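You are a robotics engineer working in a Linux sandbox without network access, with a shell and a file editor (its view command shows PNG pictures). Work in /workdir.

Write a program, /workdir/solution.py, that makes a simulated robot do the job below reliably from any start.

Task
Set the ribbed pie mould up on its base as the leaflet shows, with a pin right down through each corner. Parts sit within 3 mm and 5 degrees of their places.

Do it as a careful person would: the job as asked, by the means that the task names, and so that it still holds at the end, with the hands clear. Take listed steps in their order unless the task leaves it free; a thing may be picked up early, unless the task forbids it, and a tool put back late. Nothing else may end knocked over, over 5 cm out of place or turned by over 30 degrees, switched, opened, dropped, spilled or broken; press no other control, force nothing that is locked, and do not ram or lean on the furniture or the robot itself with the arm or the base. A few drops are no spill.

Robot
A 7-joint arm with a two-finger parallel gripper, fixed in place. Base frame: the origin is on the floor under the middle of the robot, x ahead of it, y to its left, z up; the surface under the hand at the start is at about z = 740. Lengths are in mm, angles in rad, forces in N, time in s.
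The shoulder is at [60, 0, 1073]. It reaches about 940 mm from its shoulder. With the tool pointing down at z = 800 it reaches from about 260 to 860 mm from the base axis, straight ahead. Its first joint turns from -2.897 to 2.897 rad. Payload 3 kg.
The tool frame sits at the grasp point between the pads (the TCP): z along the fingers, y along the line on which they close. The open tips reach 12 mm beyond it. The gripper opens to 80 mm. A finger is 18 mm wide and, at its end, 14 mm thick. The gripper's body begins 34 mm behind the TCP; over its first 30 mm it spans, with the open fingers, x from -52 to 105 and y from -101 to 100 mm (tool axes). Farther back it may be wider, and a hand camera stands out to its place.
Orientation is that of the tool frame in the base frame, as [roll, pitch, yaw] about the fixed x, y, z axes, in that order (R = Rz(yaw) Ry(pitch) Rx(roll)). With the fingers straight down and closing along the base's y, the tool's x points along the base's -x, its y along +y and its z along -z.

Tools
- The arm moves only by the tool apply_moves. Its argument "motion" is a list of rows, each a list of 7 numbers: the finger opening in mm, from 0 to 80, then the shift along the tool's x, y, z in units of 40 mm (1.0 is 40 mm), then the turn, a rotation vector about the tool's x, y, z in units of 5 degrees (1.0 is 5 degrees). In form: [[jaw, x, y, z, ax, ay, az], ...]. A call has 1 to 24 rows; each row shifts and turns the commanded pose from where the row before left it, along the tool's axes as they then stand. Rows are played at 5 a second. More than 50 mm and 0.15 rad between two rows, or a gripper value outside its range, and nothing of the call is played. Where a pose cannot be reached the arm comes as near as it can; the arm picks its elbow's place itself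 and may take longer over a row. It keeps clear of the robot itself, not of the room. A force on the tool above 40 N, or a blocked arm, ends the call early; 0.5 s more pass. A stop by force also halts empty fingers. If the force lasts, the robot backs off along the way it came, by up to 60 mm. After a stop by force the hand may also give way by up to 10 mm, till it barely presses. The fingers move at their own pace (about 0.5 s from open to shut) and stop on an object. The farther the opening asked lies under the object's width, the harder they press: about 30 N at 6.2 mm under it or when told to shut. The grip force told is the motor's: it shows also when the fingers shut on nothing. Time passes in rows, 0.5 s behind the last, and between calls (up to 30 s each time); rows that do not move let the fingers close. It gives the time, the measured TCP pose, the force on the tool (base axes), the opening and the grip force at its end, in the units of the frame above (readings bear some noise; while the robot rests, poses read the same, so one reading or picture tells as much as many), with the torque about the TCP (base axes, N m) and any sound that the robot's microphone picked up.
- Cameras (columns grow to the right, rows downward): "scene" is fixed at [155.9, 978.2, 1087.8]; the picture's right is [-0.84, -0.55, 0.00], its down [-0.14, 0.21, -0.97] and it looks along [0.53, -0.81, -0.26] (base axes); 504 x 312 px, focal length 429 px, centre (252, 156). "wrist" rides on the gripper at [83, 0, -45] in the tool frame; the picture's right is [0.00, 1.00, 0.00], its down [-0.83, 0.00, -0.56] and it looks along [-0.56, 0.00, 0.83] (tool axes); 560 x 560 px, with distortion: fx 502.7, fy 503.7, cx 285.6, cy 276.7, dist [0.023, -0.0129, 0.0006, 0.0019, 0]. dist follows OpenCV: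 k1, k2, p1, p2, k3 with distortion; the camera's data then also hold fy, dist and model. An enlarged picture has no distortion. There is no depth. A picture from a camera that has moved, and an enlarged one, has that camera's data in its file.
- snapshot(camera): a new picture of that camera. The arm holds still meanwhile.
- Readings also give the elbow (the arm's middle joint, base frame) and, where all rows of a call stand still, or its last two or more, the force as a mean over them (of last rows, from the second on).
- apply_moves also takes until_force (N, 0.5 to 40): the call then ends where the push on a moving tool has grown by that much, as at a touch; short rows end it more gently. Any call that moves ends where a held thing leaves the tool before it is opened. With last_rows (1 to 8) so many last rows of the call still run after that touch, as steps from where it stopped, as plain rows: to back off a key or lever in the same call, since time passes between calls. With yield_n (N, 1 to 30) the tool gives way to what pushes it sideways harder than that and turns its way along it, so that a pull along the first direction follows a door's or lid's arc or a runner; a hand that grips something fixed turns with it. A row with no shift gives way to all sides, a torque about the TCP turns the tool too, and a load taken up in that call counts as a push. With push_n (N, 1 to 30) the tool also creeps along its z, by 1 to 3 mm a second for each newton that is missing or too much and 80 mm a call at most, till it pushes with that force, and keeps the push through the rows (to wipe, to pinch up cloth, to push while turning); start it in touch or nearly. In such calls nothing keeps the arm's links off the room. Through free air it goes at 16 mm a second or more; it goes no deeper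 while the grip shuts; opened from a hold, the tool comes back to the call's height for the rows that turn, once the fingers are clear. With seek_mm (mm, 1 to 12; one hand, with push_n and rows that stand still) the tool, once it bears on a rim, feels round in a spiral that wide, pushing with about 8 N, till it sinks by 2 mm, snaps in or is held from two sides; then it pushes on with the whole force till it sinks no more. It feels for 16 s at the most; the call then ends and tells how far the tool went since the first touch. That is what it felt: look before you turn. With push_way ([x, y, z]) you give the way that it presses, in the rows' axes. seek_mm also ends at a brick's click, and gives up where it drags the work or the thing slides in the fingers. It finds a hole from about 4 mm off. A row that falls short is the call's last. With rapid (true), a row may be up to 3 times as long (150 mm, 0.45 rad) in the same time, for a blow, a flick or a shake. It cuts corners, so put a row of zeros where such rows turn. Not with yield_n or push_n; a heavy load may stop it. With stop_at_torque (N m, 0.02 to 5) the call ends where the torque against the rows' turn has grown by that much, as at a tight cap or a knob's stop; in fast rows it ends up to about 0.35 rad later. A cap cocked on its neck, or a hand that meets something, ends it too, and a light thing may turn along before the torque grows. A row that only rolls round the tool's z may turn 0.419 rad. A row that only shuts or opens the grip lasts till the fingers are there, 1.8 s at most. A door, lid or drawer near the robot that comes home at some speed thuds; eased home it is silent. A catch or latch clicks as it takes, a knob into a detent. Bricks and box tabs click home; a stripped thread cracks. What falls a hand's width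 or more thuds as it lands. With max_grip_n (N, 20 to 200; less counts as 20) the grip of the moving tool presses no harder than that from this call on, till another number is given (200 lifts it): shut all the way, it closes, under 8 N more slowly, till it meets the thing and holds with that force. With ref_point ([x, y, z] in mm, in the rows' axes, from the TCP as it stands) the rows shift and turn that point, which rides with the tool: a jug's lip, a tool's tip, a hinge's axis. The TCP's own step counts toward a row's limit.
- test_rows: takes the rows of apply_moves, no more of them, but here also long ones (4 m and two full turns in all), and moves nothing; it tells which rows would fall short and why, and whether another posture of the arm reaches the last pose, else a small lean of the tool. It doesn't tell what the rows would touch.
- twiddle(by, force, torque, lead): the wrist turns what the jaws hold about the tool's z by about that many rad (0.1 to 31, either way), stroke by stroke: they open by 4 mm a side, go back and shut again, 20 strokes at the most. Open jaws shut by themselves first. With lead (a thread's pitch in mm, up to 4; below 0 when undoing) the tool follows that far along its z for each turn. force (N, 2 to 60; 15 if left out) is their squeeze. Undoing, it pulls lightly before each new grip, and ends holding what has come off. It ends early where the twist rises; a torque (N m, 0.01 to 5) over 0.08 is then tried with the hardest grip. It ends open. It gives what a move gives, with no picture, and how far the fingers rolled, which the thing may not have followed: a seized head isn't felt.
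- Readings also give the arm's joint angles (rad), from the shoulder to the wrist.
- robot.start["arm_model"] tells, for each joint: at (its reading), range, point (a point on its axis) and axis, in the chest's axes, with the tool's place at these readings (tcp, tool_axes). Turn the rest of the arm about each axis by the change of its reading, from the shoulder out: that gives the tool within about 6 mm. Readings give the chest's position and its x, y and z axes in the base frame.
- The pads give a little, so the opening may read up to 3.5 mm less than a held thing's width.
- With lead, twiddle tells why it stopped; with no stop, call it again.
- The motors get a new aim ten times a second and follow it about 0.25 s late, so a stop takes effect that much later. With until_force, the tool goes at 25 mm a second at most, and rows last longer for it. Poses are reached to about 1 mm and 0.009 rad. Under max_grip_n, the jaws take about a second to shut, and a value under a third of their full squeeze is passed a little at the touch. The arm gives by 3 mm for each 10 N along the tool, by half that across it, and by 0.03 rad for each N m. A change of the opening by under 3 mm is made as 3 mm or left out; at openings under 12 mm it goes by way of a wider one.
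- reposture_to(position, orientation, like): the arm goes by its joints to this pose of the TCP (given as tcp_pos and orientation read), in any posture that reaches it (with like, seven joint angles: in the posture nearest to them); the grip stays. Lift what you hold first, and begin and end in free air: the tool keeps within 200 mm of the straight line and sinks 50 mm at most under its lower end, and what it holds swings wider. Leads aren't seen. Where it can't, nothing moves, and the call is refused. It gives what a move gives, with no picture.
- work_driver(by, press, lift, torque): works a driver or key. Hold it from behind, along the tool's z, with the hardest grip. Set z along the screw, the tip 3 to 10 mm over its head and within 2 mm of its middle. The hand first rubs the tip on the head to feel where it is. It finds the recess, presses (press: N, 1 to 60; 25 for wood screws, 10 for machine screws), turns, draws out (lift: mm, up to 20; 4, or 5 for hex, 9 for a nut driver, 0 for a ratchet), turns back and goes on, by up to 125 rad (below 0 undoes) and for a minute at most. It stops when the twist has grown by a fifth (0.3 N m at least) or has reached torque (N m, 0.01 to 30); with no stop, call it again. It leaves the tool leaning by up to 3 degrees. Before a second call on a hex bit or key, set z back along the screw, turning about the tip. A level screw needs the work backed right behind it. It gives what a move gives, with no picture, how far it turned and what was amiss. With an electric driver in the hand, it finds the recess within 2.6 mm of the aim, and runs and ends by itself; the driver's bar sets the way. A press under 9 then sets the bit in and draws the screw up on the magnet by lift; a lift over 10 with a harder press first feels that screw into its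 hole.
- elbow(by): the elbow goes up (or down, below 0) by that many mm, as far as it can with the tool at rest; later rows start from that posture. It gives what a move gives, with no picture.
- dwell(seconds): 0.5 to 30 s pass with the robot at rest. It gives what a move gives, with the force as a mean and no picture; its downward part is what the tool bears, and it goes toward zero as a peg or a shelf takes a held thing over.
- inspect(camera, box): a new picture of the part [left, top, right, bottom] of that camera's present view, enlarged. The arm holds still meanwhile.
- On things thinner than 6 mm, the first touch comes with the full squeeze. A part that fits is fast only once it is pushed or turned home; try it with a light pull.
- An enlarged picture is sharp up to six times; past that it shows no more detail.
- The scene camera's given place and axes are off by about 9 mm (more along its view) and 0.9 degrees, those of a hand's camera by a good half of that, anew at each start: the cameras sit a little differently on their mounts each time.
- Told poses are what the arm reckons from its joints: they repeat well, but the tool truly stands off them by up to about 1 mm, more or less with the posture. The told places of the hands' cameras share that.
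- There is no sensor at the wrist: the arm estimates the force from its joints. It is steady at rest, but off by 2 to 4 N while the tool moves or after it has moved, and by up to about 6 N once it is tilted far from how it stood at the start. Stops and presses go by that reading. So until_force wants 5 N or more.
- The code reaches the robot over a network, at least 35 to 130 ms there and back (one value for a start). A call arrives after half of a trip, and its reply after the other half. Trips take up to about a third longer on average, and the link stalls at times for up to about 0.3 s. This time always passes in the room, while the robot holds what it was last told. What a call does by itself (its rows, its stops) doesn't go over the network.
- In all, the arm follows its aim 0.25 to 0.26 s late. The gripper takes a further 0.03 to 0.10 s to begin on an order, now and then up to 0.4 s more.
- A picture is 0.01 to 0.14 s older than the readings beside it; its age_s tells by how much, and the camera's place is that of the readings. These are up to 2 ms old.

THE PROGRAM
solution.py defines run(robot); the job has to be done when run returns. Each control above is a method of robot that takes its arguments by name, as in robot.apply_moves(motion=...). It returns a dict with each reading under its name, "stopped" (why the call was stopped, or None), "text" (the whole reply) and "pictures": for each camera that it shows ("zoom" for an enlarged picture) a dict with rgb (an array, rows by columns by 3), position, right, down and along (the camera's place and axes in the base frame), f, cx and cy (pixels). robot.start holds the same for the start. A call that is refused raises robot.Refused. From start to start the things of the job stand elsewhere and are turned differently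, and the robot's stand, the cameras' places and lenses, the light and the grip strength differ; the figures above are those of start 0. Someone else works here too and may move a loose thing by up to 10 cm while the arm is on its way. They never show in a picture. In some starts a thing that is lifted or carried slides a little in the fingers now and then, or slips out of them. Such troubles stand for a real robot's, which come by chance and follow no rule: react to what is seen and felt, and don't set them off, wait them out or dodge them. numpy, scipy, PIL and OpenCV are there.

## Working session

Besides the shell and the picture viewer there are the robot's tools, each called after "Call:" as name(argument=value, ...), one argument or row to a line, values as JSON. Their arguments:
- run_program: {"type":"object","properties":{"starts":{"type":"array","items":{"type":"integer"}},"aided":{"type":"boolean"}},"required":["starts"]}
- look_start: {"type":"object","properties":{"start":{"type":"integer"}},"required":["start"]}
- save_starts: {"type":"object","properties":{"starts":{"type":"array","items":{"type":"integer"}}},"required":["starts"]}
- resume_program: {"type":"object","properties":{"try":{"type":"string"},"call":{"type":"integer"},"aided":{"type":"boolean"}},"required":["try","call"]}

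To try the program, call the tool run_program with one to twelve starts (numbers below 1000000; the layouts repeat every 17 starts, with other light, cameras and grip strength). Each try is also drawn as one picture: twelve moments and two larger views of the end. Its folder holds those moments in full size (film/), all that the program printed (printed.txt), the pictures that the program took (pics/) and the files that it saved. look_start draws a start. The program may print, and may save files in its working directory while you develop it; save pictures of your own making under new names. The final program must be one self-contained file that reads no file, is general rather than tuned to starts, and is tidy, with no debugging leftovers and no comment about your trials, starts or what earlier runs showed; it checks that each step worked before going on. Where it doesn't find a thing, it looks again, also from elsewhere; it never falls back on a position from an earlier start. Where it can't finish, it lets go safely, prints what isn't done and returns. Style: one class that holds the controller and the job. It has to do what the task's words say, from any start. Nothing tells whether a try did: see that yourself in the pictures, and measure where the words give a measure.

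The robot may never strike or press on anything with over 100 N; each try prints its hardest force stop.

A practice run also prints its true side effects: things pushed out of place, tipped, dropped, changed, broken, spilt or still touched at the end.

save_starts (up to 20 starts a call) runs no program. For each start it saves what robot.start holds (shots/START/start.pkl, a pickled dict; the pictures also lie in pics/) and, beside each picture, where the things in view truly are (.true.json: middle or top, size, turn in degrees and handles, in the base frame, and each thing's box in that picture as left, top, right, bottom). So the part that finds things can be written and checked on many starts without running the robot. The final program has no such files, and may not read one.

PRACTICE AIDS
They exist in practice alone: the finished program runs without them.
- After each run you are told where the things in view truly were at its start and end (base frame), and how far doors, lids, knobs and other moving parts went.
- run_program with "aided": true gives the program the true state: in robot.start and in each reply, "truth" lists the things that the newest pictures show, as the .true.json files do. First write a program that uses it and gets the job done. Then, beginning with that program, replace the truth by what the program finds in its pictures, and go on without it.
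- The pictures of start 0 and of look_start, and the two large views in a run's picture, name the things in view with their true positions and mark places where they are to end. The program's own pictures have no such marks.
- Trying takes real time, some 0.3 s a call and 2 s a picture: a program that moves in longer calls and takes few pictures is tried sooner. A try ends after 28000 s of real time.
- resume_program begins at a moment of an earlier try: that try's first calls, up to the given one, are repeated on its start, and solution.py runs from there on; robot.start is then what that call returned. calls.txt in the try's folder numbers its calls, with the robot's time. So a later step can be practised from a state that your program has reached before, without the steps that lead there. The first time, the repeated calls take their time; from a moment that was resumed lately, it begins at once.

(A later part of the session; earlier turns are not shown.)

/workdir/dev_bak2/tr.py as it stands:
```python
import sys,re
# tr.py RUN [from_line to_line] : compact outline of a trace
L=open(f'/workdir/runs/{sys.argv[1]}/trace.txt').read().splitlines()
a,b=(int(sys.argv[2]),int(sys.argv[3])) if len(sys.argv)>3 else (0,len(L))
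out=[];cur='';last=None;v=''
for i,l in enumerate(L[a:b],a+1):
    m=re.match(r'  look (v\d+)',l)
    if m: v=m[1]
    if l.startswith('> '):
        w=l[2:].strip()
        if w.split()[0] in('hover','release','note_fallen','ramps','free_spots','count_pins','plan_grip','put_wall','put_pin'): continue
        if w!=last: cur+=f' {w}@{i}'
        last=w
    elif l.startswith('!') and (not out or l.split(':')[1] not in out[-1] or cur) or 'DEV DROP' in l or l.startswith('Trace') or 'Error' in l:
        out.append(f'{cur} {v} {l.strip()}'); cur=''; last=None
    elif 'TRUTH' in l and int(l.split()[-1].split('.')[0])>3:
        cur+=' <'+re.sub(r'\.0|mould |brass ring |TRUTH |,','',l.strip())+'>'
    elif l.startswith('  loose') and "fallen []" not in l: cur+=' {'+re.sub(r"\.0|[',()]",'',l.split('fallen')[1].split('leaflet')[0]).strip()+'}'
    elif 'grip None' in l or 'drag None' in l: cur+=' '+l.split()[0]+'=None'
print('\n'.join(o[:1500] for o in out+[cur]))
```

```bash
cd /workdir; sed -n 801,1064p dev/p5_job.py; cat dev/p9_dev.py
```

```text
        """Pushes a lying part against the base's edge and swings it up, so far along an arc with these half axes.

        A hand that holds the part straightens up on the way.  Gives the pose in which the edge was met.
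        """
        self.meet_edge(place)
        start, lift = self.tool, 0.4 * up
        self.play([start] * 4 + straight(start, shifted(start, lift * EZ), 1.6), push_n=8,
                  push_way=(-place.out @ start[:3, :3]).tolist())
        lean, heading = lean_and_heading(start)
        hinge = start[:3, 3] - across * place.out
        rest = (self.tool[:3, 3] - hinge) @ place.out
        angles = np.linspace(np.arcsin(lift / up), degrees * DEG, round(degrees / 4.3))
        poses = [pose(hinge + rest * share * place.out + up * np.sin(angle) * EZ, lean * (share if self.held else 1))
                 @ hand((0, 0, 0), heading) for angle, share in zip(angles, np.cos(angles) / np.cos(angles[0]))]
        if self.play(poses[1:], until_force=20):
            raise RuntimeError("the part jammed on its way up")
        return start

    def raise_pin(self, place):
        """Lets the held pin, which lies at the base's edge, turn upright between the pads."""
        ring, reach = self.held.pose[:3, 3], PIN_LENGTH * np.cos(RING_SKEW)
        turned = inv(hand((0, 0, 0), lean_and_heading(self.tool)[1])) @ upright((0, 0, 0), yaw_of(place.pose))
        self.swing_up(place, reach - SHAFT_R, reach, 90)
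        self.held.pose = shifted(turned, ring)
        self.glide(shifted(self.tool, 30 * place.out + 8 * EZ), 10)
        view = self.look()
        leans = [pose(turn=(tilt * DEG, skew, 0)) for tilt in both_ways((0, 8, 16)) for skew in both_ways((0, RING_SKEW))]
        found = best_fit([view], pin_outline, view.tool @ self.held.pose, leans,
                         (1.5, 2, 1.5, 0.1, 0.06, 0.02), (4, 2, 1.2, 0.6), orange, enough=0.7)
        if found.support < 0.45:
            self.let_go()
            raise RuntimeError("the pin did not stand up")
        self.held.pose = self.held.taken = spun(inv(view.tool) @ found.pose, self.held.width)
        self.rise(95)

    def raise_wall(self, place):
        """Lets go of the held wall, which lies at the base's edge, scoops it up by its bead and grips it upright."""
        kind, scoop = self.held.kind, place.scoop
        self.release()
        self.jaw = SCOOP_OPENING
        self.reach(shifted(scoop.hand, 60 * EZ))
        if self.touch_down(scoop.hand, ease=0.5) > 4:
            raise RuntimeError(f"the fingers did not get behind the {kind.name}")
        self.meet_edge(place)
        # The pad has to reach well under the bead, so it feels for the table once more.
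        self.glide(shifted(self.tool, 2.5 * place.out))
        self.rise(-6, 1.2, until_force=6)
        self.rise(0.3)
        start = self.swing_up(place, 52, 57, 40)
        self.glide(shifted(start, 34 * EZ - 29 * place.out), 2.5, until_force=15)
        self.lift(kind, scoop.held, kind.thickness)
        self.glide(shifted(hand((0, 0, 0), lean_and_heading(self.tool)[1]), self.tool[:3, 3] + 15 * EZ))
        view = self.look()
        shifts = [pose((x, 0, z)) for x in both_ways((0, 3, 6)) for z in range(-12, 7, 3)]
        found = best_fit([view], wall_outline(kind), view.tool @ scoop.held, shifts, (2, 0.7, 2, 0.02, 0.04, 0.01),
                         (2.5, 1.2, 0.6, 0.3))
        if found.support < 0.4:
            return self.set_aside()
        self.held.pose = inv(view.tool) @ found.pose

    def stand_up(self, plan):
        """Takes a fallen part to the base's edge and raises it there, so that it ends upright in the hand."""
        kind = plan.part.kind
        self.take(plan)
        if not lies(plan.part.pose):
            return
        if kind is PIN and self.lacks_walls():
            return self.let_go()
        place = self.easiest(self.ramps(kind))
        self.reach(shifted(place.pose @ inv(self.held.pose), 85 * EZ))
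        self.touch_down(place.pose @ inv(self.held.pose))
        self.last_seen = place.pose[:3, 3]
        if kind is PIN:
            self.raise_pin(place)
        else:
            self.raise_wall(place)

    def plan_lift(self, part):
        return self.plan_grip([part], self.ramps(part.kind, but=part) if lies(part.pose) else self.open_slots(part.kind))

    def best_stroke(self, part, strokes_on):
        """The first of the fewest strokes that should leave a fallen part where it can be lifted; or None.

        A stroke has a start, a way (by), the pose in which it should leave the part (end), and the points that it
        moves, with the room that they need.  None is tried twice.
        """
        ramps, others, points = self.ramps(part.kind, but=part), self.things(but=part), self.obstacles(but=part)
        fences = others + [Record(kind=BASE, pose=self.base)]
        farthest = max(3, self.far_out(middle_of(part)))
        routes = [Record(kind=part.kind, pose=part.pose, cost=0, first=None)]
        for _ in range(5):
            longer = {}
            for route in routes:
                for stroke in strokes_on(route, others):
                    end = Record(kind=part.kind, pose=stroke.end, first=route.first or stroke)
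                    end.cost = route.cost + stroke.cost + length(stroke.by) / 100 + (out := self.far_out(middle_of(end)))
                    tried = any(length(old.start - stroke.start) < 6 and length(old.by - stroke.by) < 12 for old in self.strokes)
                    if out < farthest and not tried and all(keeps_off(fences, at, stroke.by, room) for at, room in stroke.moved):
                        longer.setdefault((*middle_of(end)[:2] // 20, yaw_of(end.pose) // 0.5), end)
            routes = sorted(longer.values(), key=lambda end: end.cost - min(120, length(points - middle_of(end)).min()) / 12)[:40]
            if plans := [plan for end in routes if (plan := self.plan_grip([end], ramps, part))]:
                return min(plans, key=lambda plan: plan.cost + plan.part.cost).part.first
        return None

    def laid_flat(self, part, by, head):
        """The pose of a fallen part, moved so and laid on the table with its top in the direction head."""
        return lying(part.kind, np.r_[(middle_of(part) + by)[:2], self.table + part.kind.rest],
                     np.arctan2(head[1], head[0]) + np.pi / 2)

    def rake_strokes(self, part, others):
        """Yields strokes with a held pin's point on a fallen pin.

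        Caught in the crook under its ring, the pin follows and trails its shaft.  Farther down it is only pushed aside.
        """
        ring, axis = part.pose[:3, 3], part.pose[:3, 2]
        heading, low = np.arctan2(axis[1], axis[0]), (self.table + 4) * EZ
        walls = [thing for thing in others if thing.kind in (END, SIDE)]
        for side, aside, (down, angle, far) in product((1, -1), (8, 5.5), RAKE_STROKES):
            start = self.floor(ring - down * axis - side * aside * level(heading + np.pi / 2))
            by = far * level(heading + side * angle * DEG)
            trail = 2 * np.arctan(np.tan(angle * DEG / 2) * np.exp(-far / 65)) if down < 20 else angle * DEG
            end = self.laid_flat(part, by * (down < 50), level(heading + side * (angle * DEG - trail)))
            moved = [(start * (1, 1, 0) + low, 5)] + [(ring * (1, 1, 0) + low, 10)] * (down < 50)
            if (-3 < (ring - down * axis - start)[2] < 35 and keeps_off(walls, start + 30 * EZ, 0 * EZ, 3)
                    and all(spare_reach(hand(at + 80 * EZ, azimuth(at))) > -25 for at in (start, start + by))):
                yield Record(start=start, by=by, end=end, moved=moved, cost=down / 10 + 8 / aside)

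    def rake(self, part, stroke):
        """Makes the stroke with the point of a pin that stood in the holder or, failing that, in the mould."""
        if not self.held and self.at_hand(PIN):
            self.pick(PIN)
        elif not self.held:
            self.take_out(stroke.start)
        leans = [np.zeros(3)] + [12 * DEG * level(turn * DEG) for turn in range(0, 360, 45)]
        places = [Record(pose=pose(stroke.start, lean) @ upright(PIN_LENGTH * EZ, turn * DEG), cost=5 * length(lean))
                  for lean in leans for turn in range(0, 360, 30)]
        points = self.obstacles(but=part)
        for place in places:
            place.cost += strain(shifted(place.pose, stroke.by) @ inv(self.held.pose), self.held.width, points)
        place = self.easiest(places, part)
        self.reach(shifted(place.pose, 105 * EZ) @ inv(self.held.pose))
        self.measure_held()
        for nudge in (0, 2, -2, 4):
            goal = shifted(place.pose, nudge * unit(stroke.by)) @ inv(self.held.pose)
            self.glide(shifted(goal, 14 * EZ), 12, until_force=10)
            self.settle(shifted(goal, 14 * EZ), apply(self.held.pose, [(0, 0, -PIN_LENGTH)]), 0.6)
            if (above := self.touch_down(goal, ease=1.3)) < 3.3:
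                break
        self.forget(part)
        self.last_seen = apply(stroke.end, (0, 0, -30))
        stations = []
        for share in np.linspace(0, 1, int(length(stroke.by) / 3)):
            step = self.floor(stroke.start + share * stroke.by, 6)[2] - stroke.start[2] - min(0, above)
            stations.append(shifted(self.tool, share * stroke.by + step * (step < -4) * EZ))
        self.play([T for a, b in zip(stations, stations[1:]) for T in straight(a, b, 4)], until_force=8)
        self.glide(shifted(self.tool, 8 * EZ - 2 * unit(stroke.by)), 4)
        self.rise(100)
        self.note_pin_near(self.last_seen)

    def drag_strokes(self, part, others):
        """Yields strokes with the fingertips on a fallen wall."""
        start, head, points = middle_of(part), part.pose[:3, 2], cloud(others)
        plate = apply(self.laid_flat(part, 0, head), [(x, 0, z) for x in np.linspace(-1, 1, 9) * part.kind.span for z in (3, 31, 59)])
        poses = [on_tips(start + 2 * EZ, turn * DEG, pitch) for turn in range(0, 360, 30) for pitch in FLAT_PITCHES]
        costs = [strain(T, 0, points) + strain(shifted(T, 60 * EZ), 0, points) for T in poses]
        for turn, far in product(range(0, 360, 20), (50, 100, 160)):
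            by = far * level(turn * DEG)
            cost, T = min(((cost + strain(shifted(T, by), 0, points), T) for cost, T in zip(costs, poses) if cost < np.inf),
                          key=lambda option: option[0], default=(np.inf, None))
            if cost < np.inf:
                yield Record(start=start, by=by, end=self.laid_flat(part, by, head), moved=[(plate, 6)], cost=cost / 4, hand=T)

    def drag(self, part, stroke):
        self.jaws(0.0)
        self.reach(shifted(stroke.hand, 90 * EZ))
        self.forget(part)
        if self.touch_down(stroke.hand) < 6:
            self.play([self.tool] * 3 + straight(self.tool, shifted(self.tool, stroke.by), 5), push_n=6,
                      push_way=(-self.tool[2, :3]).tolist())
            self.last_seen = self.last_seen + stroke.by
        self.rise(90)

    def rescue(self, part):
        """Takes the next step with a fallen part: stands it up, draws it clear or makes room; tells whether it did."""
        spot = middle_of(part)
        in_the_way = self.off_base(spot) < 40
        if part.kind is PIN and self.lacks_walls() and not in_the_way:
            return False
        strokes_on, make_stroke = (self.rake_strokes, self.rake) if part.kind is PIN else (self.drag_strokes, self.drag)
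        if sum(length(old - spot) < 15 for old in self.lifts) < 2 and (plan := self.plan_lift(part)):
            if self.held:
                return False
            self.lifts.append(spot)
            self.stand_up(plan)
        elif stroke := self.best_stroke(part, strokes_on):
            self.strokes.append(stroke)
            make_stroke(part, stroke)
        elif part.kind is PIN:
            return in_the_way and self.make_room(spot)
        else:
            return self.make_room(spot if self.ramps(part.kind, but=part) else self.base[:3, 3])
        return True

    def regroup(self):
        """After a setback: lifts the hand clear and looks the mould over."""
        if self.tool[2, 3] < self.table + 150:
            if not self.held:
                self.jaws(min(80.0, self.opening + RELEASE_MARGIN))
            self.rise(self.table + 150 - self.tool[2, 3], 12)
        if self.base is not None:
            view = self.check()
            if PIN in self.unseen():
                seats = [self.seated(slot, view) for slot in self.empty(PIN)]
                self.loose += [Record(kind=PIN, pose=self.base @ seat) for seat in seats if seat is not None]

    # ------------------------------------------------------------ the whole

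    def advance(self):
        """Takes the next step toward the finished mould."""
        if self.base is None:
            self.calibrate()
        kind = next(kind for kind in ORDER if self.empty(kind))
        blocked = any(slot.kind.rank > kind.rank for slot in self.fitted())
        if self.unseen() and (self.last_seen is not None or not (self.held or self.at_hand(kind))):
            self.seek()
        if self.held:
            sound = self.held.tries < 2 and not lies(self.tool @ self.held.pose)
            if sound and self.held.kind is PIN and any(self.rescue(part) for part in self.fallen if part.kind is PIN):
                return
            if sound and self.held.kind is kind and not blocked:
                self.put_in()
            else:
                self.set_aside()
        elif blocked:
            self.take_out(apply(self.base, self.empty(kind)[0].place[:3, 3]))
        elif strays := [part for part in self.loose if part.kind is not PIN and self.base_gap(part) < 15
                        and (part.kind is not kind or any(other.kind is not PIN for other in self.fallen))]:
            self.clear_away(strays[0])
        elif not any(self.rescue(part) for part in self.fallen):
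            self.pick(kind)

    def run(self):
        setbacks, troubled = 0, False
        for _ in range(MOST_STEPS):
            try:
                if troubled:
                    troubled = False
                    self.regroup()
                if setbacks >= MOST_SETBACKS or len(self.fitted()) == len(self.slots):
                    break
                self.advance()
            except (RuntimeError, self.robot.Refused) as trouble:
                print(f"Setback: {trouble}.")
                setbacks, troubled = setbacks + 1, True
        for way in (self.set_aside, self.let_go, self.release):
            with suppress(RuntimeError, self.robot.Refused):
                if self.held:
                    way()
        left = [f"{len(self.empty(kind))} {kind.name}(s)" for kind in ORDER if self.empty(kind)]
        print(f"Not done: {', '.join(left)} not in place." if left else "The mould is set up.")


def run(robot):
    MouldJob(robot).run()


# ---- development trace
import os, pickle, time, traceback, sys
_fit = fit
_state = Record(job=None, n=0, seen={}, drop=None, drops=0, lifts=0)
DROPS = @DROPS@
def _r(x, k=2): return np.round(np.asarray(x, float), k).tolist()
def _say(*a):
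    with open('trace.txt', 'a') as f: print(*a, file=f)
def _log(f, who, views, outline, guess):
    D = inv(guess) @ f.pose; v = views[0]
    _say(f'   fit {who} v{getattr(v, "n", "?")} {outline.__qualname__.split(".")[0]} sup {f.support:.2f} n {len(f.hits)} d', _r(D[:3, 3]), _r(turn_of(D) / DEG), 'eff', _r(f.effort, 1))
    if hasattr(v, 'n'):
        if not hasattr(v, 'drawn'): v.drawn = v.rgb.astype(np.uint8).copy()
        for p, h in zip(project(v, apply(f.pose, f.points)), f.hits):
            if np.abs(p).max() < 2000: cv2.circle(v.drawn, tuple(np.int32(p * 16)), 14, (0, 255, 0) if h > 0.4 else (255, 0, 255), -1, cv2.LINE_AA, 4)
        cv2.imwrite(f'fit_{v.n:03d}.jpg', v.drawn[..., ::-1])
def fit(views, outline, guess, *a, **k):
    f = _fit(views, outline, guess, *a, **k); who = sys._getframe(1).f_code.co_name
    if who not in ('walls_in', 'fit_mount', 'holder_in', '<listcomp>', 'best_fit', 'lying_in', 'fallen_pin'): _log(f, who, views, outline, guess)
    return f
_best_fit = best_fit
def best_fit(views, outline, guess, *a, **k):
    f = _best_fit(views, outline, guess, *a, **k); _log(f, sys._getframe(1).f_code.co_name, views, outline, guess); return f
_fallen_pin = fallen_pin
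def fallen_pin(views, z, others):
    f = _fallen_pin(views, z, others)
    if f:
        for v in views: _log(_fit([v], pin_outline, f.pose, (0.01,) * 3 + (0, 0, 0), (0.8,), brass, others), 'fallen_pin', [v], pin_outline, f.pose)
    _say('  PIN', f and ('centre', _r(apply(f.pose, (0, 0, -33)), 1), 'tilt', _r(np.arccos(f.pose[2, 2]) / DEG, 0), 'roll', _r(np.arcsin(f.pose[2, 0]) / DEG, 0), 'sup', _r(f.support)))
    return f
class _Proxy:
    def __init__(s, robot): s.r = robot; s.start = robot.start; s.Refused = robot.Refused; s.calls = 0
    def __getattr__(s, name):
        def call(**k):
            if name == 'apply_moves' and _state.drop is not None and _state.job.held:
                rows = k['motion']
                if _state.drop < len(rows):
                    i = _state.drop; _state.drop = None; _say('  ** DEV DROP at row', i)
                    w = min(80, _state.job.held.width + 14); more = (rows + [[0] * 7] * 3)[i:i + 3]
                    if i: getattr(s.r, name)(motion=rows[:i - 5]) if i > 16 else None
                    k = dict(motion=(rows[i - 5:i] if i > 16 else rows[:i]) + [[w] + r[1:] for r in more] + [[0] * 7] * 5)
                else: _state.drop -= len(rows)
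            if s.calls > 800: raise KeyError('dev call cap')
            d = getattr(s.r, name)(**k); s.calls += 1
            if name == 'apply_moves':
                fr = sys._getframe(1); names = []
                while fr and len(names) < 6:
                    if fr.f_code.co_name not in ('play', 'call', 'wrapped'): names.append(fr.f_code.co_name)
                    fr = fr.f_back
                _say(f'  #{s.calls} t{d["time_s"]} {"<".join(names[:2])} rows {len(k["motion"])}', d['tcp_pos'], 'F', d['ft_force'], 'op', d['opening'], 'q', _r(d['joint angles'], 1), ('STOP ' + str(d['stopped'])[:60]) if d['stopped'] else '',
                     ' | '.join(l for l in d['text'].splitlines() if any(w in l.lower() for w in ('sound', 'heard', 'short', 'thud', 'click'))))
            elif d.get('truth'):
                _state.truth = d['truth']
                for x in d['truth']:
                    old = _state.seen.setdefault(x['name'], [])
                    if all(length(np.array(x['centre']) - o) > 4 for o in old):
                        old.append(np.array(x['centre']))
                        if x['centre'][2] < 800 and (s.calls > 45 or len(old) > {'brass ring pin': 4, 'mould end': 2, 'mould side': 2}.get(x['name'], 1)): _say('  TRUTH', x['name'], x['centre'], x['yaw'], x['tilt'])
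            return d
        return call
def _parts(parts): return [(t.kind.name, _r(middle_of(t), 0)) for t in parts]
def _wrap(name):
    orig = getattr(MouldJob, name)
    def wrapped(self, *a, **k):
        _state.job = self; t0 = time.process_time()
        if name in ('plan_grip', 'ramps') and 'best_stroke' in (sys._getframe(1).f_code.co_name, sys._getframe(2).f_code.co_name): return orig(self, *a, **k)
        _say(f'> {name}', *[getattr(x, 'name', getattr(getattr(x, 'kind', None), 'name', '')) for x in a])
        if name == 'take':
            _state.lifts += 1; _state.drop = None
            rng = np.random.default_rng(int(abs(self.base[0, 3]) * 1000) + _state.lifts)
            if DROPS and _state.drops < DROPS[1] and rng.random() < DROPS[0] and a[0].part.kind.name in DROPS[2]:
                _state.drop = int(rng.integers(3, 20)); _state.drops += 1
        try: r = orig(self, *a, **k)
        except RuntimeError as e: _say(f'! {name}: {e}'); raise
        if name == 'calibrate': _say('  mount', _r(self.mount[:3, 3]), _r(turn_of(self.mount) / DEG), 'base', _r(self.base[:3, 3]), _r(yaw_of(self.base) / DEG))
        if name in ('survey', 'seek', 'regroup', 'stand_up', 'rake'): _say('  loose', _parts(self.loose), 'fallen', _parts(self.fallen), 'leaflet', self.leaflet is not None)
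        if name == 'plan_grip':
            T = r and r.part.pose @ r.grip.hand
            _say('  grip', r and (_r(T[:3, 3], 0), _r(r.grip.hand[:3, 3]), 'lean', _r(lean_and_heading(T)[0] / DEG, 0), 'reach', _r(spare_reach(T)), 'op', r.opening), 'cpu', _r(time.process_time() - t0, 1))
        if name in ('ramps', 'free_spots'): _say('  n', len(r), 'cpu', _r(time.process_time() - t0, 1))
        if name == 'best_stroke': _say(' ', a[1].__name__[:4], r and (_r(r.start, 0), _r(r.by, 0), 'ring ->', _r(r.end[:3, 3], 0)), 'cpu', _r(time.process_time() - t0, 1))
        if name in ('release', 'swing_up'): _state.drop = None
        if name == 'check':
            for s in self.fitted(): _say('  seat', _r((s.pose - s.place)[:3, 3]), _r(wrap(yaw_of(s.pose) - yaw_of(s.place), np.pi) / DEG), 'tilt', _r(s.pose[:2, 2] / DEG))
        return r
    setattr(MouldJob, name, wrapped)
for _n in ('calibrate survey seek plan_grip pick take hover put_wall put_pin check release refind_base stand_up swing_up best_stroke drag '
           'raise_wall raise_pin clear_away make_room measure_askew take_out set_aside regroup note_fallen_pins note_fallen_walls rake let_go look_round ramps free_spots count_pins').split(): _wrap(_n)
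_look, _settle, _height = MouldJob.look, MouldJob.settle, MouldJob.height_over
def look(self):
    v = _look(self); _state.n += 1; v.n = _state.n
    with open('views.pkl', 'ab') as f:
        pickle.dump(dict(n=v.n, call=self.robot.calls, told=v.told, pose=v.pose, tool=v.tool, opening=v.opening, f=v.f, c=v.c, dist=v.dist, png=cv2.imencode('.png', v.rgb.astype(np.uint8))[1],
                         base=self.base, held=self.held and (self.held.kind.name, self.held.pose), slots=[s.pose for s in self.slots], truth=getattr(_state, 'truth', None),
                         things=[(t.kind.name, t.pose) for t in self.around()]), f)
    _say(f'  look v{v.n} #{self.robot.calls}')
    if self.held:
        k = self.held.kind; c = apply(v.tool @ self.held.pose, (0, 0, -33 if k is PIN else 30.9))
        near = [x for x in getattr(_state, 'truth', None) or [] if k.name in x['name'] and length(x['centre'] - c) < 40]
        for x in near: _say('   inhand truth-est', _r((x['centre'] - c) @ (v.tool @ self.held.pose)[:3, :3], 1), 'tilt', x['tilt'], 'yaw', _r(wrap(x['yaw'] - yaw_of(v.tool @ self.held.pose) / DEG, 180), 1))
    return v
def settle(self, goal, points, *a):
    _settle(self, goal, points, *a); _say('   settled', _r(apply(self.tool, points) - apply(goal, points)))
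def height_over(self, place):
    h = _height(self, place); _say('   height', _r(h), 'xy', _r((inv(self.base) @ self.tool @ self.held.pose - place)[:2, 3])); return h
MouldJob.look, MouldJob.settle, MouldJob.height_over = look, settle, height_over
def run(robot):
    t0 = time.process_time()
    try: MouldJob(_Proxy(robot)).run()
    except Exception as e: _say(traceback.format_exc()); print('EXC', repr(e))
    tr = getattr(_state, 'truth', None) or []
    b = [x for x in tr if x['name'] == 'mould base']
    if b:
        B = upright(np.array(b[0]['centre']) - (0, 0, 4), b[0]['yaw'] * DEG); out = []
        for name, want, yaw in (('mould end', (90, 0, 34), 90), ('mould side', (0, 36, 34), 0), ('brass ring pin', (90, 36, 47), 0)):
            for x in tr:
                if x['name'] == name: out.append((length(np.abs(apply(inv(B), x['centre'])) - want), abs(wrap(x['yaw'] - b[0]['yaw'] - yaw, 180)), x['tilt']))
        good = sum(e < 2.5 and a < 4 and t < 4 for e, a, t in out)
        msg = f'SCORE {good}/8 worst {_r(np.max(out, 0), 1) if out else None}'; _say(msg); print(msg)
    _say('cpu', round(time.process_time() - t0)); print('dev drops', _state.drops)
```

```bash
cd /workdir; ls runs | tail -10; python dev/tr.py 041_start6 | head -80
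```

```text
040_start5
040_start8
041_start11
041_start12
041_start14
041_start3
041_start4
041_start6
041_start7
041_start9
 calibrate@1 seek@55 survey@56 pick end@77 take@84 v21 ** DEV DROP at row 4
 v21 ! hover: the end slipped out of the fingers
 regroup@107 check@110 <end [629 28 775] -47 8> seek@117 pick end@121 take@128 v25 ! take: the end is not where it was
 regroup@134 check@137 seek@143 pick end@147 take@154 v29 ! take: the end is not where it was
 regroup@160 check@163 seek@169 pick end@173 take@180 v34 ! take: the end is not where it was
 regroup@189 check@192 seek@198 pick end@202 take@209 v38 ! take: the end is not where it was
 regroup@215 check@218 seek@224 pick end@228 take@235 v42 ! take: the end is not where it was
 regroup@241 check@244 seek@250 pick end@254 take@261 v46 ! take: the end is not where it was
 regroup@267 check@270 seek@276 pick end@280 take@287 v50 ! take: the end is not where it was
 regroup@293 check@296 seek@302 pick end@306 take@313 v54 ! take: the end is not where it was
 regroup@319 check@322 seek@328 pick end@332 take@339 v58 ! take: the end is not where it was
 regroup@345 check@348 seek@354 pick end@358 take@365 v62 ! take: the end is not where it was
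 regroup@371 check@374 seek@380 pick end@384 take@391 v66 ! take: the end is not where it was
 regroup@397 check@400 seek@406 pick end@410 take@417 v70 ! take: the end is not where it was
 regroup@423 check@426 seek@432 pick end@436 take@443 v74 ! take: the end is not where it was
 regroup@449 check@452 seek@458 pick end@462 take@469 v78 ! take: the end is not where it was
 regroup@475 check@478 seek@484 pick end@488 take@495 v82 ! take: the end is not where it was
 regroup@501 check@504
```

```bash
cd /workdir; cat dev/tr.py dev/mf.py dev/lib.py dev/w3.py; ls runs/041_start6 | head -20
```

```text
import sys,re
# tr.py RUN [from_line to_line] : compact outline of a trace
L=open(f'/workdir/runs/{sys.argv[1]}/trace.txt').read().splitlines()
a,b=(int(sys.argv[2]),int(sys.argv[3])) if len(sys.argv)>3 else (0,len(L))
out=[];cur='';last=None;v=''
for i,l in enumerate(L[a:b],a+1):
    m=re.match(r'  look (v\d+)',l)
    if m: v=m[1]
    if l.startswith('> '):
        w=l[2:].strip()
        if w.split()[0] in('hover','release','note_fallen_pins','note_fallen_walls','look_round','best_stroke','plan_rake','plan_drag','ramps','free_spots','count_pins','plan_grip','put_wall','put_pin'): continue
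        if w!=last: cur+=f' {w}@{i}'
        last=w
    elif l.startswith('!') and (not out or l.split(':')[1] not in out[-1] or cur) or 'DEV DROP' in l or l.startswith('Trace') or 'Error' in l:
        out.append(f'{cur} {v} {l.strip()}'); cur=''; last=None
    elif 'TRUTH' in l and int(l.split()[-1].split('.')[0])>3:
        cur+=' <'+re.sub(r'\.0|mould |brass ring |TRUTH |,','',l.strip())+'>'
    elif l.startswith('  loose') and "fallen []" not in l: cur+=' {'+re.sub(r"\.0|[',()]",'',l.split('fallen')[1].split('leaflet')[0]).strip()+'}'
    elif re.match(r'  (grip|drag|hook|rake|PIN) None',l): cur+=' '+l.split()[0]+'=None'
print('\n'.join(o[:1500] for o in out+[cur]))
import sys;sys.path.insert(0,'/workdir/dev')
from mont import *
import pickle,os
def views(run):
    out={}
    with open(f'/workdir/runs/{run}/views.pkl','rb') as f:
        while True:
            try: d=pickle.load(f)
            except EOFError: return out
            out[d['n']]=d
if __name__=='__main__':
    ims=[]
    for a in sys.argv[2:]:
        run,ns=a.split(':'); V=None
        for n in ns.split(','):
            f=f'/workdir/runs/{run}/fit_{int(n):03d}.jpg'
            if os.path.exists(f): ims.append(cv2.imread(f)[...,::-1])
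            else: V=V or views(run); ims.append(cv2.imdecode(V[int(n)]['png'],1))
    mont(ims,int(sys.argv[1]),'/workdir/pics/a.png',560 if len(ims)<=3 else 480 if len(ims)<=6 else 400)
import sys,time,pickle,glob,re;sys.path.insert(0,'/workdir/dev')
for _f in ('p1_geom','p2_fit','p3_find','p4_plan'): exec(open(f'/workdir/dev/{_f}.py').read())
from mont import mont
from mf import views as _views
KINDS={k.name:k for k in (END,SIDE,PIN,HOLDER,LEAFLET)}
def load(run,ns=None):
    V={}
    for n,d in _views(run).items():
        if ns is None or n in ns:
            v=Record(**d); v.rgb=cv2.imdecode(d['png'],1).astype(np.float32); V[n]=v
    return V
def draw(v,outline,T,im=None,col=(255,0,255)):
    im=v.rgb.astype(np.uint8).copy() if im is None else im
    for p in project(v,apply(T,outline(apply(inv(T),v.pose[:3,3]))[:,0])):
        if np.abs(p).max()<2000: cv2.circle(im,tuple(np.int32(p*16)),12,col,-1,cv2.LINE_AA,4)
    return im
def rr(x,k=2): return np.round(np.asarray(x,float),k).tolist()
from t16 import *
def vjob(run,n):
    V=load(run); v=V[n]
    first=[u for u in V.values() if u.things and sum(k in('end','side') for k,_ in u.things)>=3]
    homes=[T for k,T in first[0].things if k in('end','side')] if first else None
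    J=job(dict(base=v.base,slots=v.slots,things=v.things,homes=homes))
    th=[Record(kind=KINDS[k],pose=T) for k,T in v.things]
    J.loose=[t for t in th if t.kind in (END,SIDE,PIN) and not lies(t.pose)]; J.fallen=[t for t in th if t.kind in (END,SIDE,PIN) and lies(t.pose)]; J.lifts=[]
    return J,v
def plan_im(J,part=None,name=''):
    im=np.full((420,480,3),255,np.uint8)
    for q in px(J.obstacles(but=part)): cv2.circle(im,tuple(q),1,(90,90,90),-1)
    if part:
        for q in px(cloud([part])[1:]): cv2.circle(im,tuple(q),1,(255,0,0),-1)
        a,b=px(apply(part.pose,[(-part.kind.half,0,0),(part.kind.half,0,0)])); cv2.line(im,tuple(a),tuple(b),(255,0,255),2)
        for r in J.ramps(part.kind,but=part): cv2.circle(im,tuple(px(r.pose[None,:3,3])[0]),2,(0,0,255),-1)
    for q in px(np.array([T[:3,3] for T in J.homes])): cv2.circle(im,tuple(q),4,(0,160,0),1)
    cv2.circle(im,tuple(px(SHOULDER[None])[0]),400,(200,200,200)); cv2.putText(im,name,(5,15),0,0.5,(0,0,0))
    return im
if __name__=='__main__':
    ims=[]
    for run,n in (('034_start30',63),('034_start30',180),('031_start5',54)):
        J,v=vjob(run,n)
        if not J.fallen: print(run,n,'no fallen'); continue
        part=J.fallen[0]; R=J.ramps(part.kind,but=part)
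        print(run,n,len(R),[rr(r.cost,1) for r in R], J.plan_lift(part) is not None)
        pts=J.obstacles(but=part)
        print(' grip strain',sorted(rr(strain(part.pose@g.hand,part.kind.width+9,pts),1) for g in flat_grips(part.kind))[:5])
        ims.append(plan_im(J,part,f'{run}/{n}'))
    cv2.imwrite('/workdir/pics/a.png',np.hstack(ims)[...,::-1])
calls.txt
film
film.png
fit_002.jpg
fit_003.jpg
fit_004.jpg
fit_005.jpg
fit_006.jpg
fit_007.jpg
fit_008.jpg
fit_019.jpg
fit_020.jpg
fit_021.jpg
fit_022.jpg
fit_025.jpg
fit_026.jpg
fit_029.jpg
fit_030.jpg
fit_033.jpg
fit_034.jpg
```

```bash
cd /workdir; python dev/mf.py 3 041_start6:23,24,25,26,27,28; sed -n 107,136p runs/041_start6/trace.txt | cut -c1-220
```

```text
> regroup
  #55 t82.9 jaws<regroup rows 3 [623.2, 42.5, 875.8] F [2.5, 1.1, 0.5] op 12.0 q [-0.3, 0.4, 0.3, 2.2, -0.2, 0.6, -2.4]  
  #56 t83.8 glide<rise rows 2 [623.3, 42.6, 888.7] F [2.1, 1.4, -0.2] op 12.0 q [-0.3, 0.3, 0.3, 2.2, -0.2, 0.7, -2.4]  
> check
  #57 t89.0 travel<look_from rows 23 [569.5, 167.9, 967.8] F [1.9, -1.3, 1.2] op 80.0 q [0.1, 0.2, 0.2, 2.0, 0.0, 1.1, 0.3]  
  TRUTH mould end [629.0, 28.0, 775.0] -47.0 8
  look v22 #58
   fit track_base v22 mould_outline sup 0.96 n 166 d [-0.18, 0.03, 0.17] [0.0, 0.0, -0.03] eff 0.1
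   fit track_base v22 box_outline sup 0.96 n 166 d [0.0, 0.01, 0.05] [0.0, 0.0, 0.0] eff 0.0
  loose [('pin', [798.0, -14.0, 822.0]), ('pin', [816.0, 27.0, 822.0]), ('pin', [834.0, 69.0, 822.0]), ('pin', [853.0, 110.0, 822.0]), ('end', [730.0, -53.0, 770.0]), ('side', [786.0, 356.0, 770.0]), ('side', [610.0, 407
> seek
  #59 t90.6 travel<look_from rows 5 [583.9, 32.2, 984.4] F [0.4, -0.1, 2.2] op 80.0 q [-0.1, 0.2, 0.1, 2.1, -0.0, 1.2, 0.0]  
  look v23 #60
  loose [('pin', [799.0, -15.0, 822.0]), ('pin', [817.0, 26.0, 822.0]), ('pin', [835.0, 67.0, 822.0]), ('pin', [854.0, 108.0, 822.0]), ('end', [731.0, -53.0, 770.0]), ('end', [631.0, 29.0, 770.0]), ('side', [786.0, 356.0
> pick end
> plan_grip  
  grip ([631.0, 29.0, 789.0], [0.0, 0.0, 50.0], 'lean', [-0.0, -0.0, 0.0], 'reach', 126.83, 'op', 23.6) cpu 0.1
  #61 t92.1 travel<look_from rows 2 [591.2, 19.0, 1024.5] F [2.3, -0.1, 1.2] op 80.0 q [-0.1, 0.1, 0.1, 2.0, -0.0, 1.3, 0.0]  
  look v24 #62
> plan_grip  
  grip ([631.0, 29.0, 789.0], [0.0, 0.0, 50.0], 'lean', [-0.0, -0.0, 0.0], 'reach', 125.98, 'op', 23.6) cpu 0.1
> take 
  #63 t95.7 travel<reach rows 13 [630.6, 29.3, 878.9] F [0.5, 0.4, 1.0] op 23.2 q [-0.0, 0.4, 0.1, 2.1, -0.0, 0.7, 0.9]  
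  look v25 #64
   fit remeasure v25 wall_outline sup 0.17 n 310 d [-0.08, -0.12, 0.42] [0.0, 0.0, -0.64] eff 0.4
! take: the end is not where it was
! pick: the end is not where it was
> regroup
  #65 t97.3 jaws<regroup rows 3 [629.8, 28.9, 878.2] F [0.5, 0.8, 0.8] op 35.2 q [-0.0, 0.3, 0.1, 2.1, -0.0, 0.7, 0.9]  
  #66 t98.1 glide<rise rows 1 [629.5, 28.9, 888.7] F [-0.7, -0.4, 1.0] op 35.2 q [-0.0, 0.3, 0.1, 2.1, -0.0, 0.7, 0.9]  
```

View /workdir/pics/a.png

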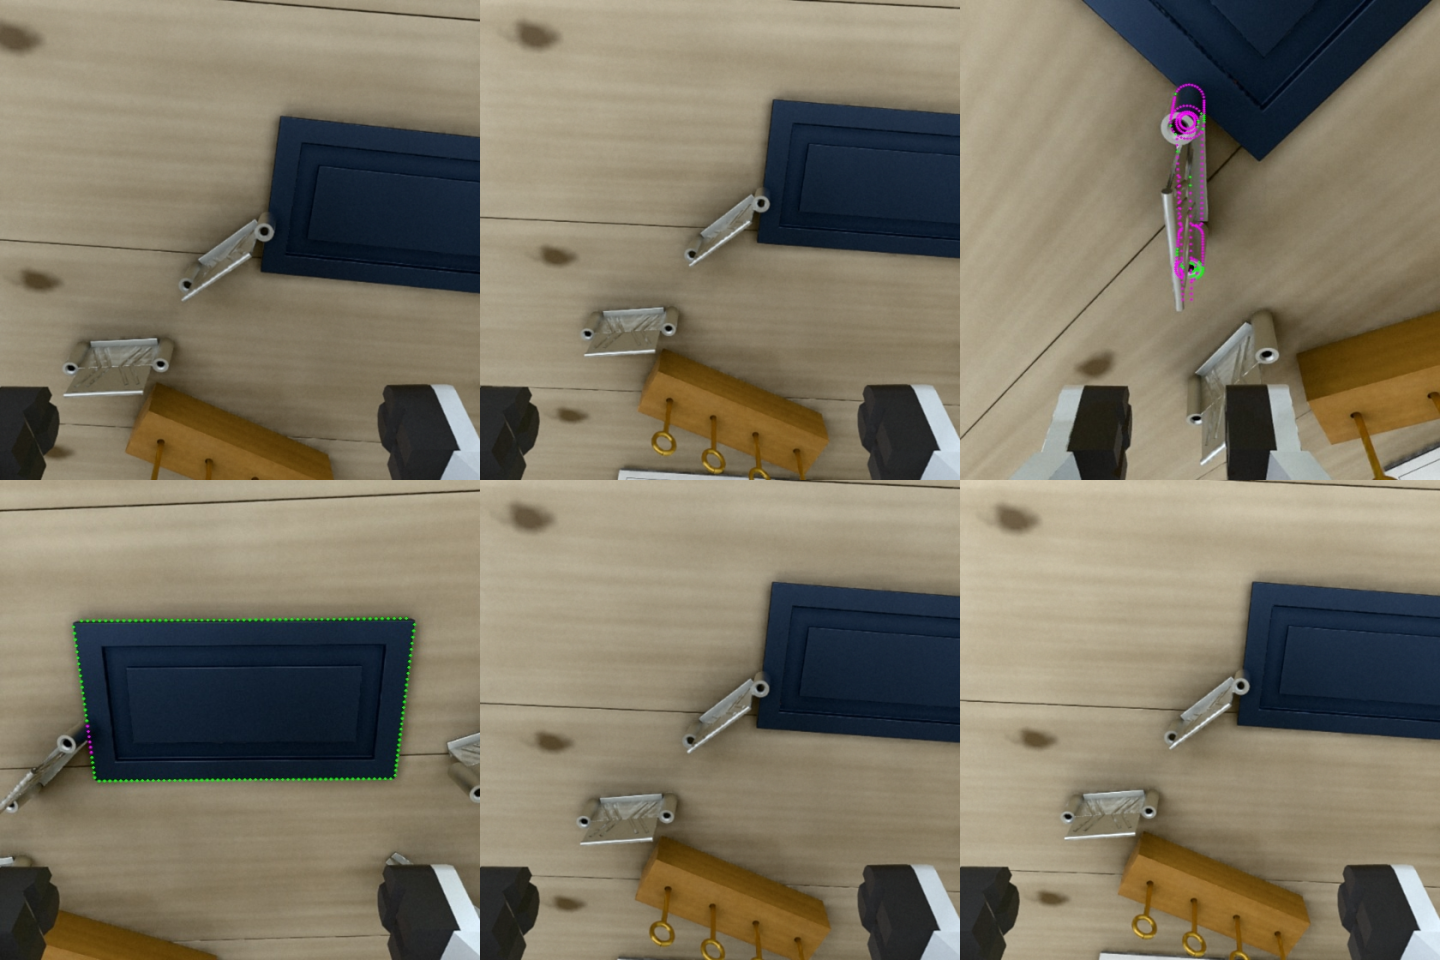

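```bash
cd /workdir; python dev/tr.py 041_start12 | cut -c1-1500; grep -n "rake (\|PIN (\|TRUTH brass" runs/041_start12/trace.txt | cut -c1-150 | head -70
```

```text
 calibrate@1 seek@55 survey@56 pick end@78 take@85 check@126 pick end@134 take@141 check@183 pick side@193 take@200 check@242 pick side@254 take@261 check@304 pick pin@318 take@328 v49 ** DEV DROP at row 10
 v49 ! hover: the pin slipped out of the fingers
 regroup@348 check@349 <pin [612 247 750] -106 90> seek@368 {[pin [581 256 750]]} grip=None rake=None make_room@399 take_out@400 take@405 set_aside@419 grip=None rake pin@440 pick pin@441 take@452 <pin [617 262 747] -99 87> {[pin [585 267 750]]} grip=None rake pin@504 {[pin [584 267 750]]} grip=None {[pin [583 268 750]]} grip=None {[pin [582 268 750]]} grip=None <pin [615 258 748] -102 86> {[pin [583 266 751]]} grip=None <pin [611 264 747] -99 87> {[pin [579 269 749]]} grip=None {[pin [579 269 750]]} grip=None {[pin [577 269 750]]} grip=None {[pin [577 269 750]]} grip=None <pin [590 270 747] -99 87> {[pin [558 276 750]]} grip=None {[pin [558 275 750]]} grip=None v110 ! look_round: the pin slipped out of the fingers
 regroup@918 check@919 <pin [623 398 742] 119 90> seek@936 {[pin [559 273 750] pin [653 413 742]]} grip=None rake pin@977 pick pin@978 take@988 v123 ** DEV DROP at row 3
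 v123 ! take: the pin slipped out of the fingers
 regroup@1008 check@1011 {[pin [559 273 750] pin [653 413 742]]} seek@1027 {[pin [559 273 750] pin [653 413 742]]} grip=None rake pin@1042 pick pin@1043 take@1053 <pin [585 272 747] -99 87> {[pin [653 413 742] pin [553 277 748]]} grip=None rake pin@1103 {[pin [653 413 742] pin [553 277 749]]} grip=None v139 ! look_round: the pin slipped out of the fingers
 regroup@1161 check@1162 <pin [524 388 742] -25 90> {[pin [653 413 742]]} seek@1179 {[pin [653 413 742] pin [551 278 749] pin [539 417 741]]} grip=None rake pin@1221 pick pin@1222 take@1232 {[pin [653 413 742] pin [539 417 741] pin [550 278 750]]} grip=None rake pin@1284 <pin [581 273 747] -99 87> {[pin [653 413 742] pin [539 417 741] pin [549 278 749]]} grip=None {[pin [653 413 742] pin [539 417 741] pin [548 279 749]]} grip=None {[pin [653 413 742] pin [539 417 741] pin [547 279 750]]} grip=None rake=None make_room@1394 set_aside@1395 seek@1427 <pin [652 -143 742] -160 90> survey@1439 PIN=None {[pin [653 413 742] pin [539 417 741] pin [547 279 750] pin [640 -112 741]]} {[pin [653 413 742] pin [539 417 741] pin [547 279 750] pin [640 -112 741]]} grip=None rake=None make_room@1487 take_out@1488 take@1493 set_aside@1508 stand_up@1527 take@1528 let_go@1542 {[pin [653 413 742] pin [539 417 741] pin [640 -112 741]]} seek@1551 <pin [465 102 747] 14 83> {[pin [653 413 742] pin [539 417 741] pin [640 -112 741] pin [432 93 751]]} pick side@1575 take@1583 check@1629 pick side@1640 take@1647 check@1692 stand_up@1709 take@1710 v215 ! stand_up: the pin slipped out of the fingers
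 regroup@1727 check@1730 <pin [577 157 748] 16 97> {[pin [539 417 741] pin [640 -112 741] pin [432 93 751]]} seek@1749 {[pin [539 417 741] pin [640 -112 741] pin [432 93 751] pin [587 125 743]]} stand_up@1776 take@1777 v222 Traceback (most recent call last):
 v222 if s.calls > 800: raise KeyError('dev call cap')
 v222 KeyError: 'dev call cap'

351:  TRUTH brass ring pin [612.0, 247.0, 750.0] -106.0 90
391:  PIN ('centre', [612.4, 246.4, 750.3], 'tilt', 90.0, 'roll', 2.0, 'sup', 0.96)
439:  rake ([595.0, 243.0, 747.0], [31.0, 105.0, 0.0], 'ring ->', [612.0, 361.0, 741.0]) cpu 0.3
483:  TRUTH brass ring pin [617.0, 262.0, 747.0] -99.0 87
496:  PIN ('centre', [617.2, 261.2, 748.4], 'tilt', 88.0, 'roll', 18.0, 'sup', 0.85)
503:  rake ([600.0, 256.0, 747.0], [19.0, 108.0, 0.0], 'ring ->', [604.0, 375.0, 741.0]) cpu 0.3
534:  PIN ('centre', [616.2, 260.7, 747.4], 'tilt', 86.0, 'roll', 18.0, 'sup', 0.88)
541:  rake ([599.0, 256.0, 747.0], [-14.0, 89.0, 0.0], 'ring ->', [569.0, 356.0, 741.0]) cpu 0.2
571:  PIN ('centre', [615.1, 262.0, 749.0], 'tilt', 89.0, 'roll', 20.0, 'sup', 0.85)
578:  rake ([598.0, 257.0, 747.0], [12.0, 69.0, 0.0], 'ring ->', [595.0, 337.0, 741.0]) cpu 0.2
610:  PIN ('centre', [614.7, 261.7, 748.2], 'tilt', 87.0, 'roll', -15.0, 'sup', 0.89)
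617:  rake ([598.0, 257.0, 747.0], [8.0, 44.0, 0.0], 'ring ->', [590.0, 312.0, 741.0]) cpu 2.2
635:  TRUTH brass ring pin [615.0, 258.0, 748.0] -102.0 86
648:  PIN ('centre', [615.1, 257.3, 748.9], 'tilt', 87.0, 'roll', 32.0, 'sup', 0.91)
655:  rake ([598.0, 254.0, 747.0], [-30.0, 63.0, 0.0], 'ring ->', [553.0, 329.0, 741.0]) cpu 2.2
676:  TRUTH brass ring pin [611.0, 264.0, 747.0] -99.0 87
689:  PIN ('centre', [611.2, 262.7, 747.9], 'tilt', 87.0, 'roll', 19.0, 'sup', 0.85)
696:  rake ([594.0, 258.0, 747.0], [20.0, 108.0, 0.0], 'ring ->', [598.0, 377.0, 741.0]) cpu 0.3
728:  PIN ('centre', [611.0, 263.3, 748.4], 'tilt', 87.0, 'roll', 18.0, 'sup', 0.85)
735:  rake ([594.0, 261.0, 747.0], [-15.0, 89.0, 0.0], 'ring ->', [563.0, 358.0, 741.0]) cpu 0.2
768:  PIN ('centre', [609.7, 263.3, 748.2], 'tilt', 87.0, 'roll', -15.0, 'sup', 0.85)
775:  rake ([593.0, 261.0, 747.0], [13.0, 69.0, 0.0], 'ring ->', [590.0, 338.0, 741.0]) cpu 0.2
807:  PIN ('centre', [609.6, 263.4, 748.2], 'tilt', 87.0, 'roll', 19.0, 'sup', 0.89)
814:  rake ([592.0, 258.0, 747.0], [-76.0, 65.0, 0.0], 'ring ->', [501.0, 334.0, 741.0]) cpu 0.2
833:  TRUTH brass ring pin [590.0, 270.0, 747.0] -99.0 87
846:  PIN ('centre', [590.3, 269.7, 748.7], 'tilt', 87.0, 'roll', 22.0, 'sup', 0.88)
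853:  rake ([573.0, 265.0, 747.0], [20.0, 108.0, 0.0], 'ring ->', [578.0, 384.0, 741.0]) cpu 0.3
883:  PIN ('centre', [590.2, 269.2, 747.5], 'tilt', 86.0, 'roll', 18.0, 'sup', 0.88)
890:  rake ([573.0, 264.0, 747.0], [-14.0, 89.0, 0.0], 'ring ->', [544.0, 364.0, 741.0]) cpu 0.3
921:  TRUTH brass ring pin [623.0, 398.0, 742.0] 119.0 90
957:  PIN ('centre', [590.9, 267.5, 747.7], 'tilt', 87.0, 'roll', 26.0, 'sup', 0.93)
969:  PIN ('centre', [623.7, 396.9, 741.7], 'tilt', 90.0, 'roll', 0.0, 'sup', 0.97)
976:  rake ([574.0, 263.0, 747.0], [13.0, 69.0, 0.0], 'ring ->', [571.0, 342.0, 741.0]) cpu 0.2
1041:  rake ([574.0, 263.0, 747.0], [-35.0, 61.0, 0.0], 'ring ->', [524.0, 334.0, 741.0]) cpu 1.3
1083:  TRUTH brass ring pin [585.0, 272.0, 747.0] -99.0 87
1095:  PIN ('centre', [585.6, 270.9, 746.9], 'tilt', 87.0, 'roll', 22.0, 'sup', 0.96)
1102:  rake ([568.0, 266.0, 747.0], [13.0, 69.0, 0.0], 'ring ->', [566.0, 346.0, 741.0]) cpu 0.2
1131:  PIN ('centre', [585.6, 270.7, 747.0], 'tilt', 87.0, 'roll', 17.0, 'sup', 0.91)
1138:  rake ([568.0, 266.0, 747.0], [-34.0, 61.0, 0.0], 'ring ->', [519.0, 338.0, 741.0]) cpu 1.6
1164:  TRUTH brass ring pin [524.0, 388.0, 742.0] -25.0 90
1201:  PIN ('centre', [583.0, 271.7, 747.3], 'tilt', 87.0, 'roll', 21.0, 'sup', 0.91)
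1213:  PIN ('centre', [524.6, 387.2, 741.3], 'tilt', 90.0, 'roll', -1.0, 'sup', 0.97)
1220:  rake ([566.0, 267.0, 747.0], [8.0, 44.0, 0.0], 'ring ->', [559.0, 322.0, 741.0]) cpu 0.6
1276:  PIN ('centre', [582.8, 271.8, 747.9], 'tilt', 87.0, 'roll', -20.0, 'sup', 0.91)
1283:  rake ([566.0, 267.0, 747.0], [-8.0, 49.0, 0.0], 'ring ->', [542.0, 327.0, 741.0]) cpu 0.7
1301:  TRUTH brass ring pin [581.0, 273.0, 747.0] -99.0 87
1314:  PIN ('centre', [581.3, 272.1, 747.1], 'tilt', 87.0, 'roll', 20.0, 'sup', 0.92)
1321:  rake ([564.0, 267.0, 747.0], [-15.0, 89.0, 0.0], 'ring ->', [534.0, 367.0, 741.0]) cpu 0.4
1351:  PIN ('centre', [579.9, 272.5, 747.2], 'tilt', 87.0, 'roll', 21.0, 'sup', 0.94)
1358:  rake ([563.0, 270.0, 747.0], [13.0, 69.0, 0.0], 'ring ->', [560.0, 347.0, 741.0]) cpu 0.1
1386:  PIN ('centre', [579.7, 272.9, 747.7], 'tilt', 86.0, 'roll', 16.0, 'sup', 0.91)
1430:  TRUTH brass ring pin [652.0, -143.0, 742.0] -160.0 90
1478:  PIN ('centre', [651.1, -143.5, 741.0], 'tilt', 90.0, 'roll', 3.0, 'sup', 0.83)
1554:  TRUTH brass ring pin [465.0, 102.0, 747.0] 14.0 83
1573:  PIN ('centre', [464.1, 101.3, 746.5], 'tilt', 83.0, 'roll', 82.0, 'sup', 0.76)
1732:  TRUTH brass ring pin [577.0, 157.0, 748.0] 16.0 97
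1770:  PIN ('centre', [577.2, 156.4, 747.0], 'tilt', 97.0, 'roll', 2.0, 'sup', 0.93)
```

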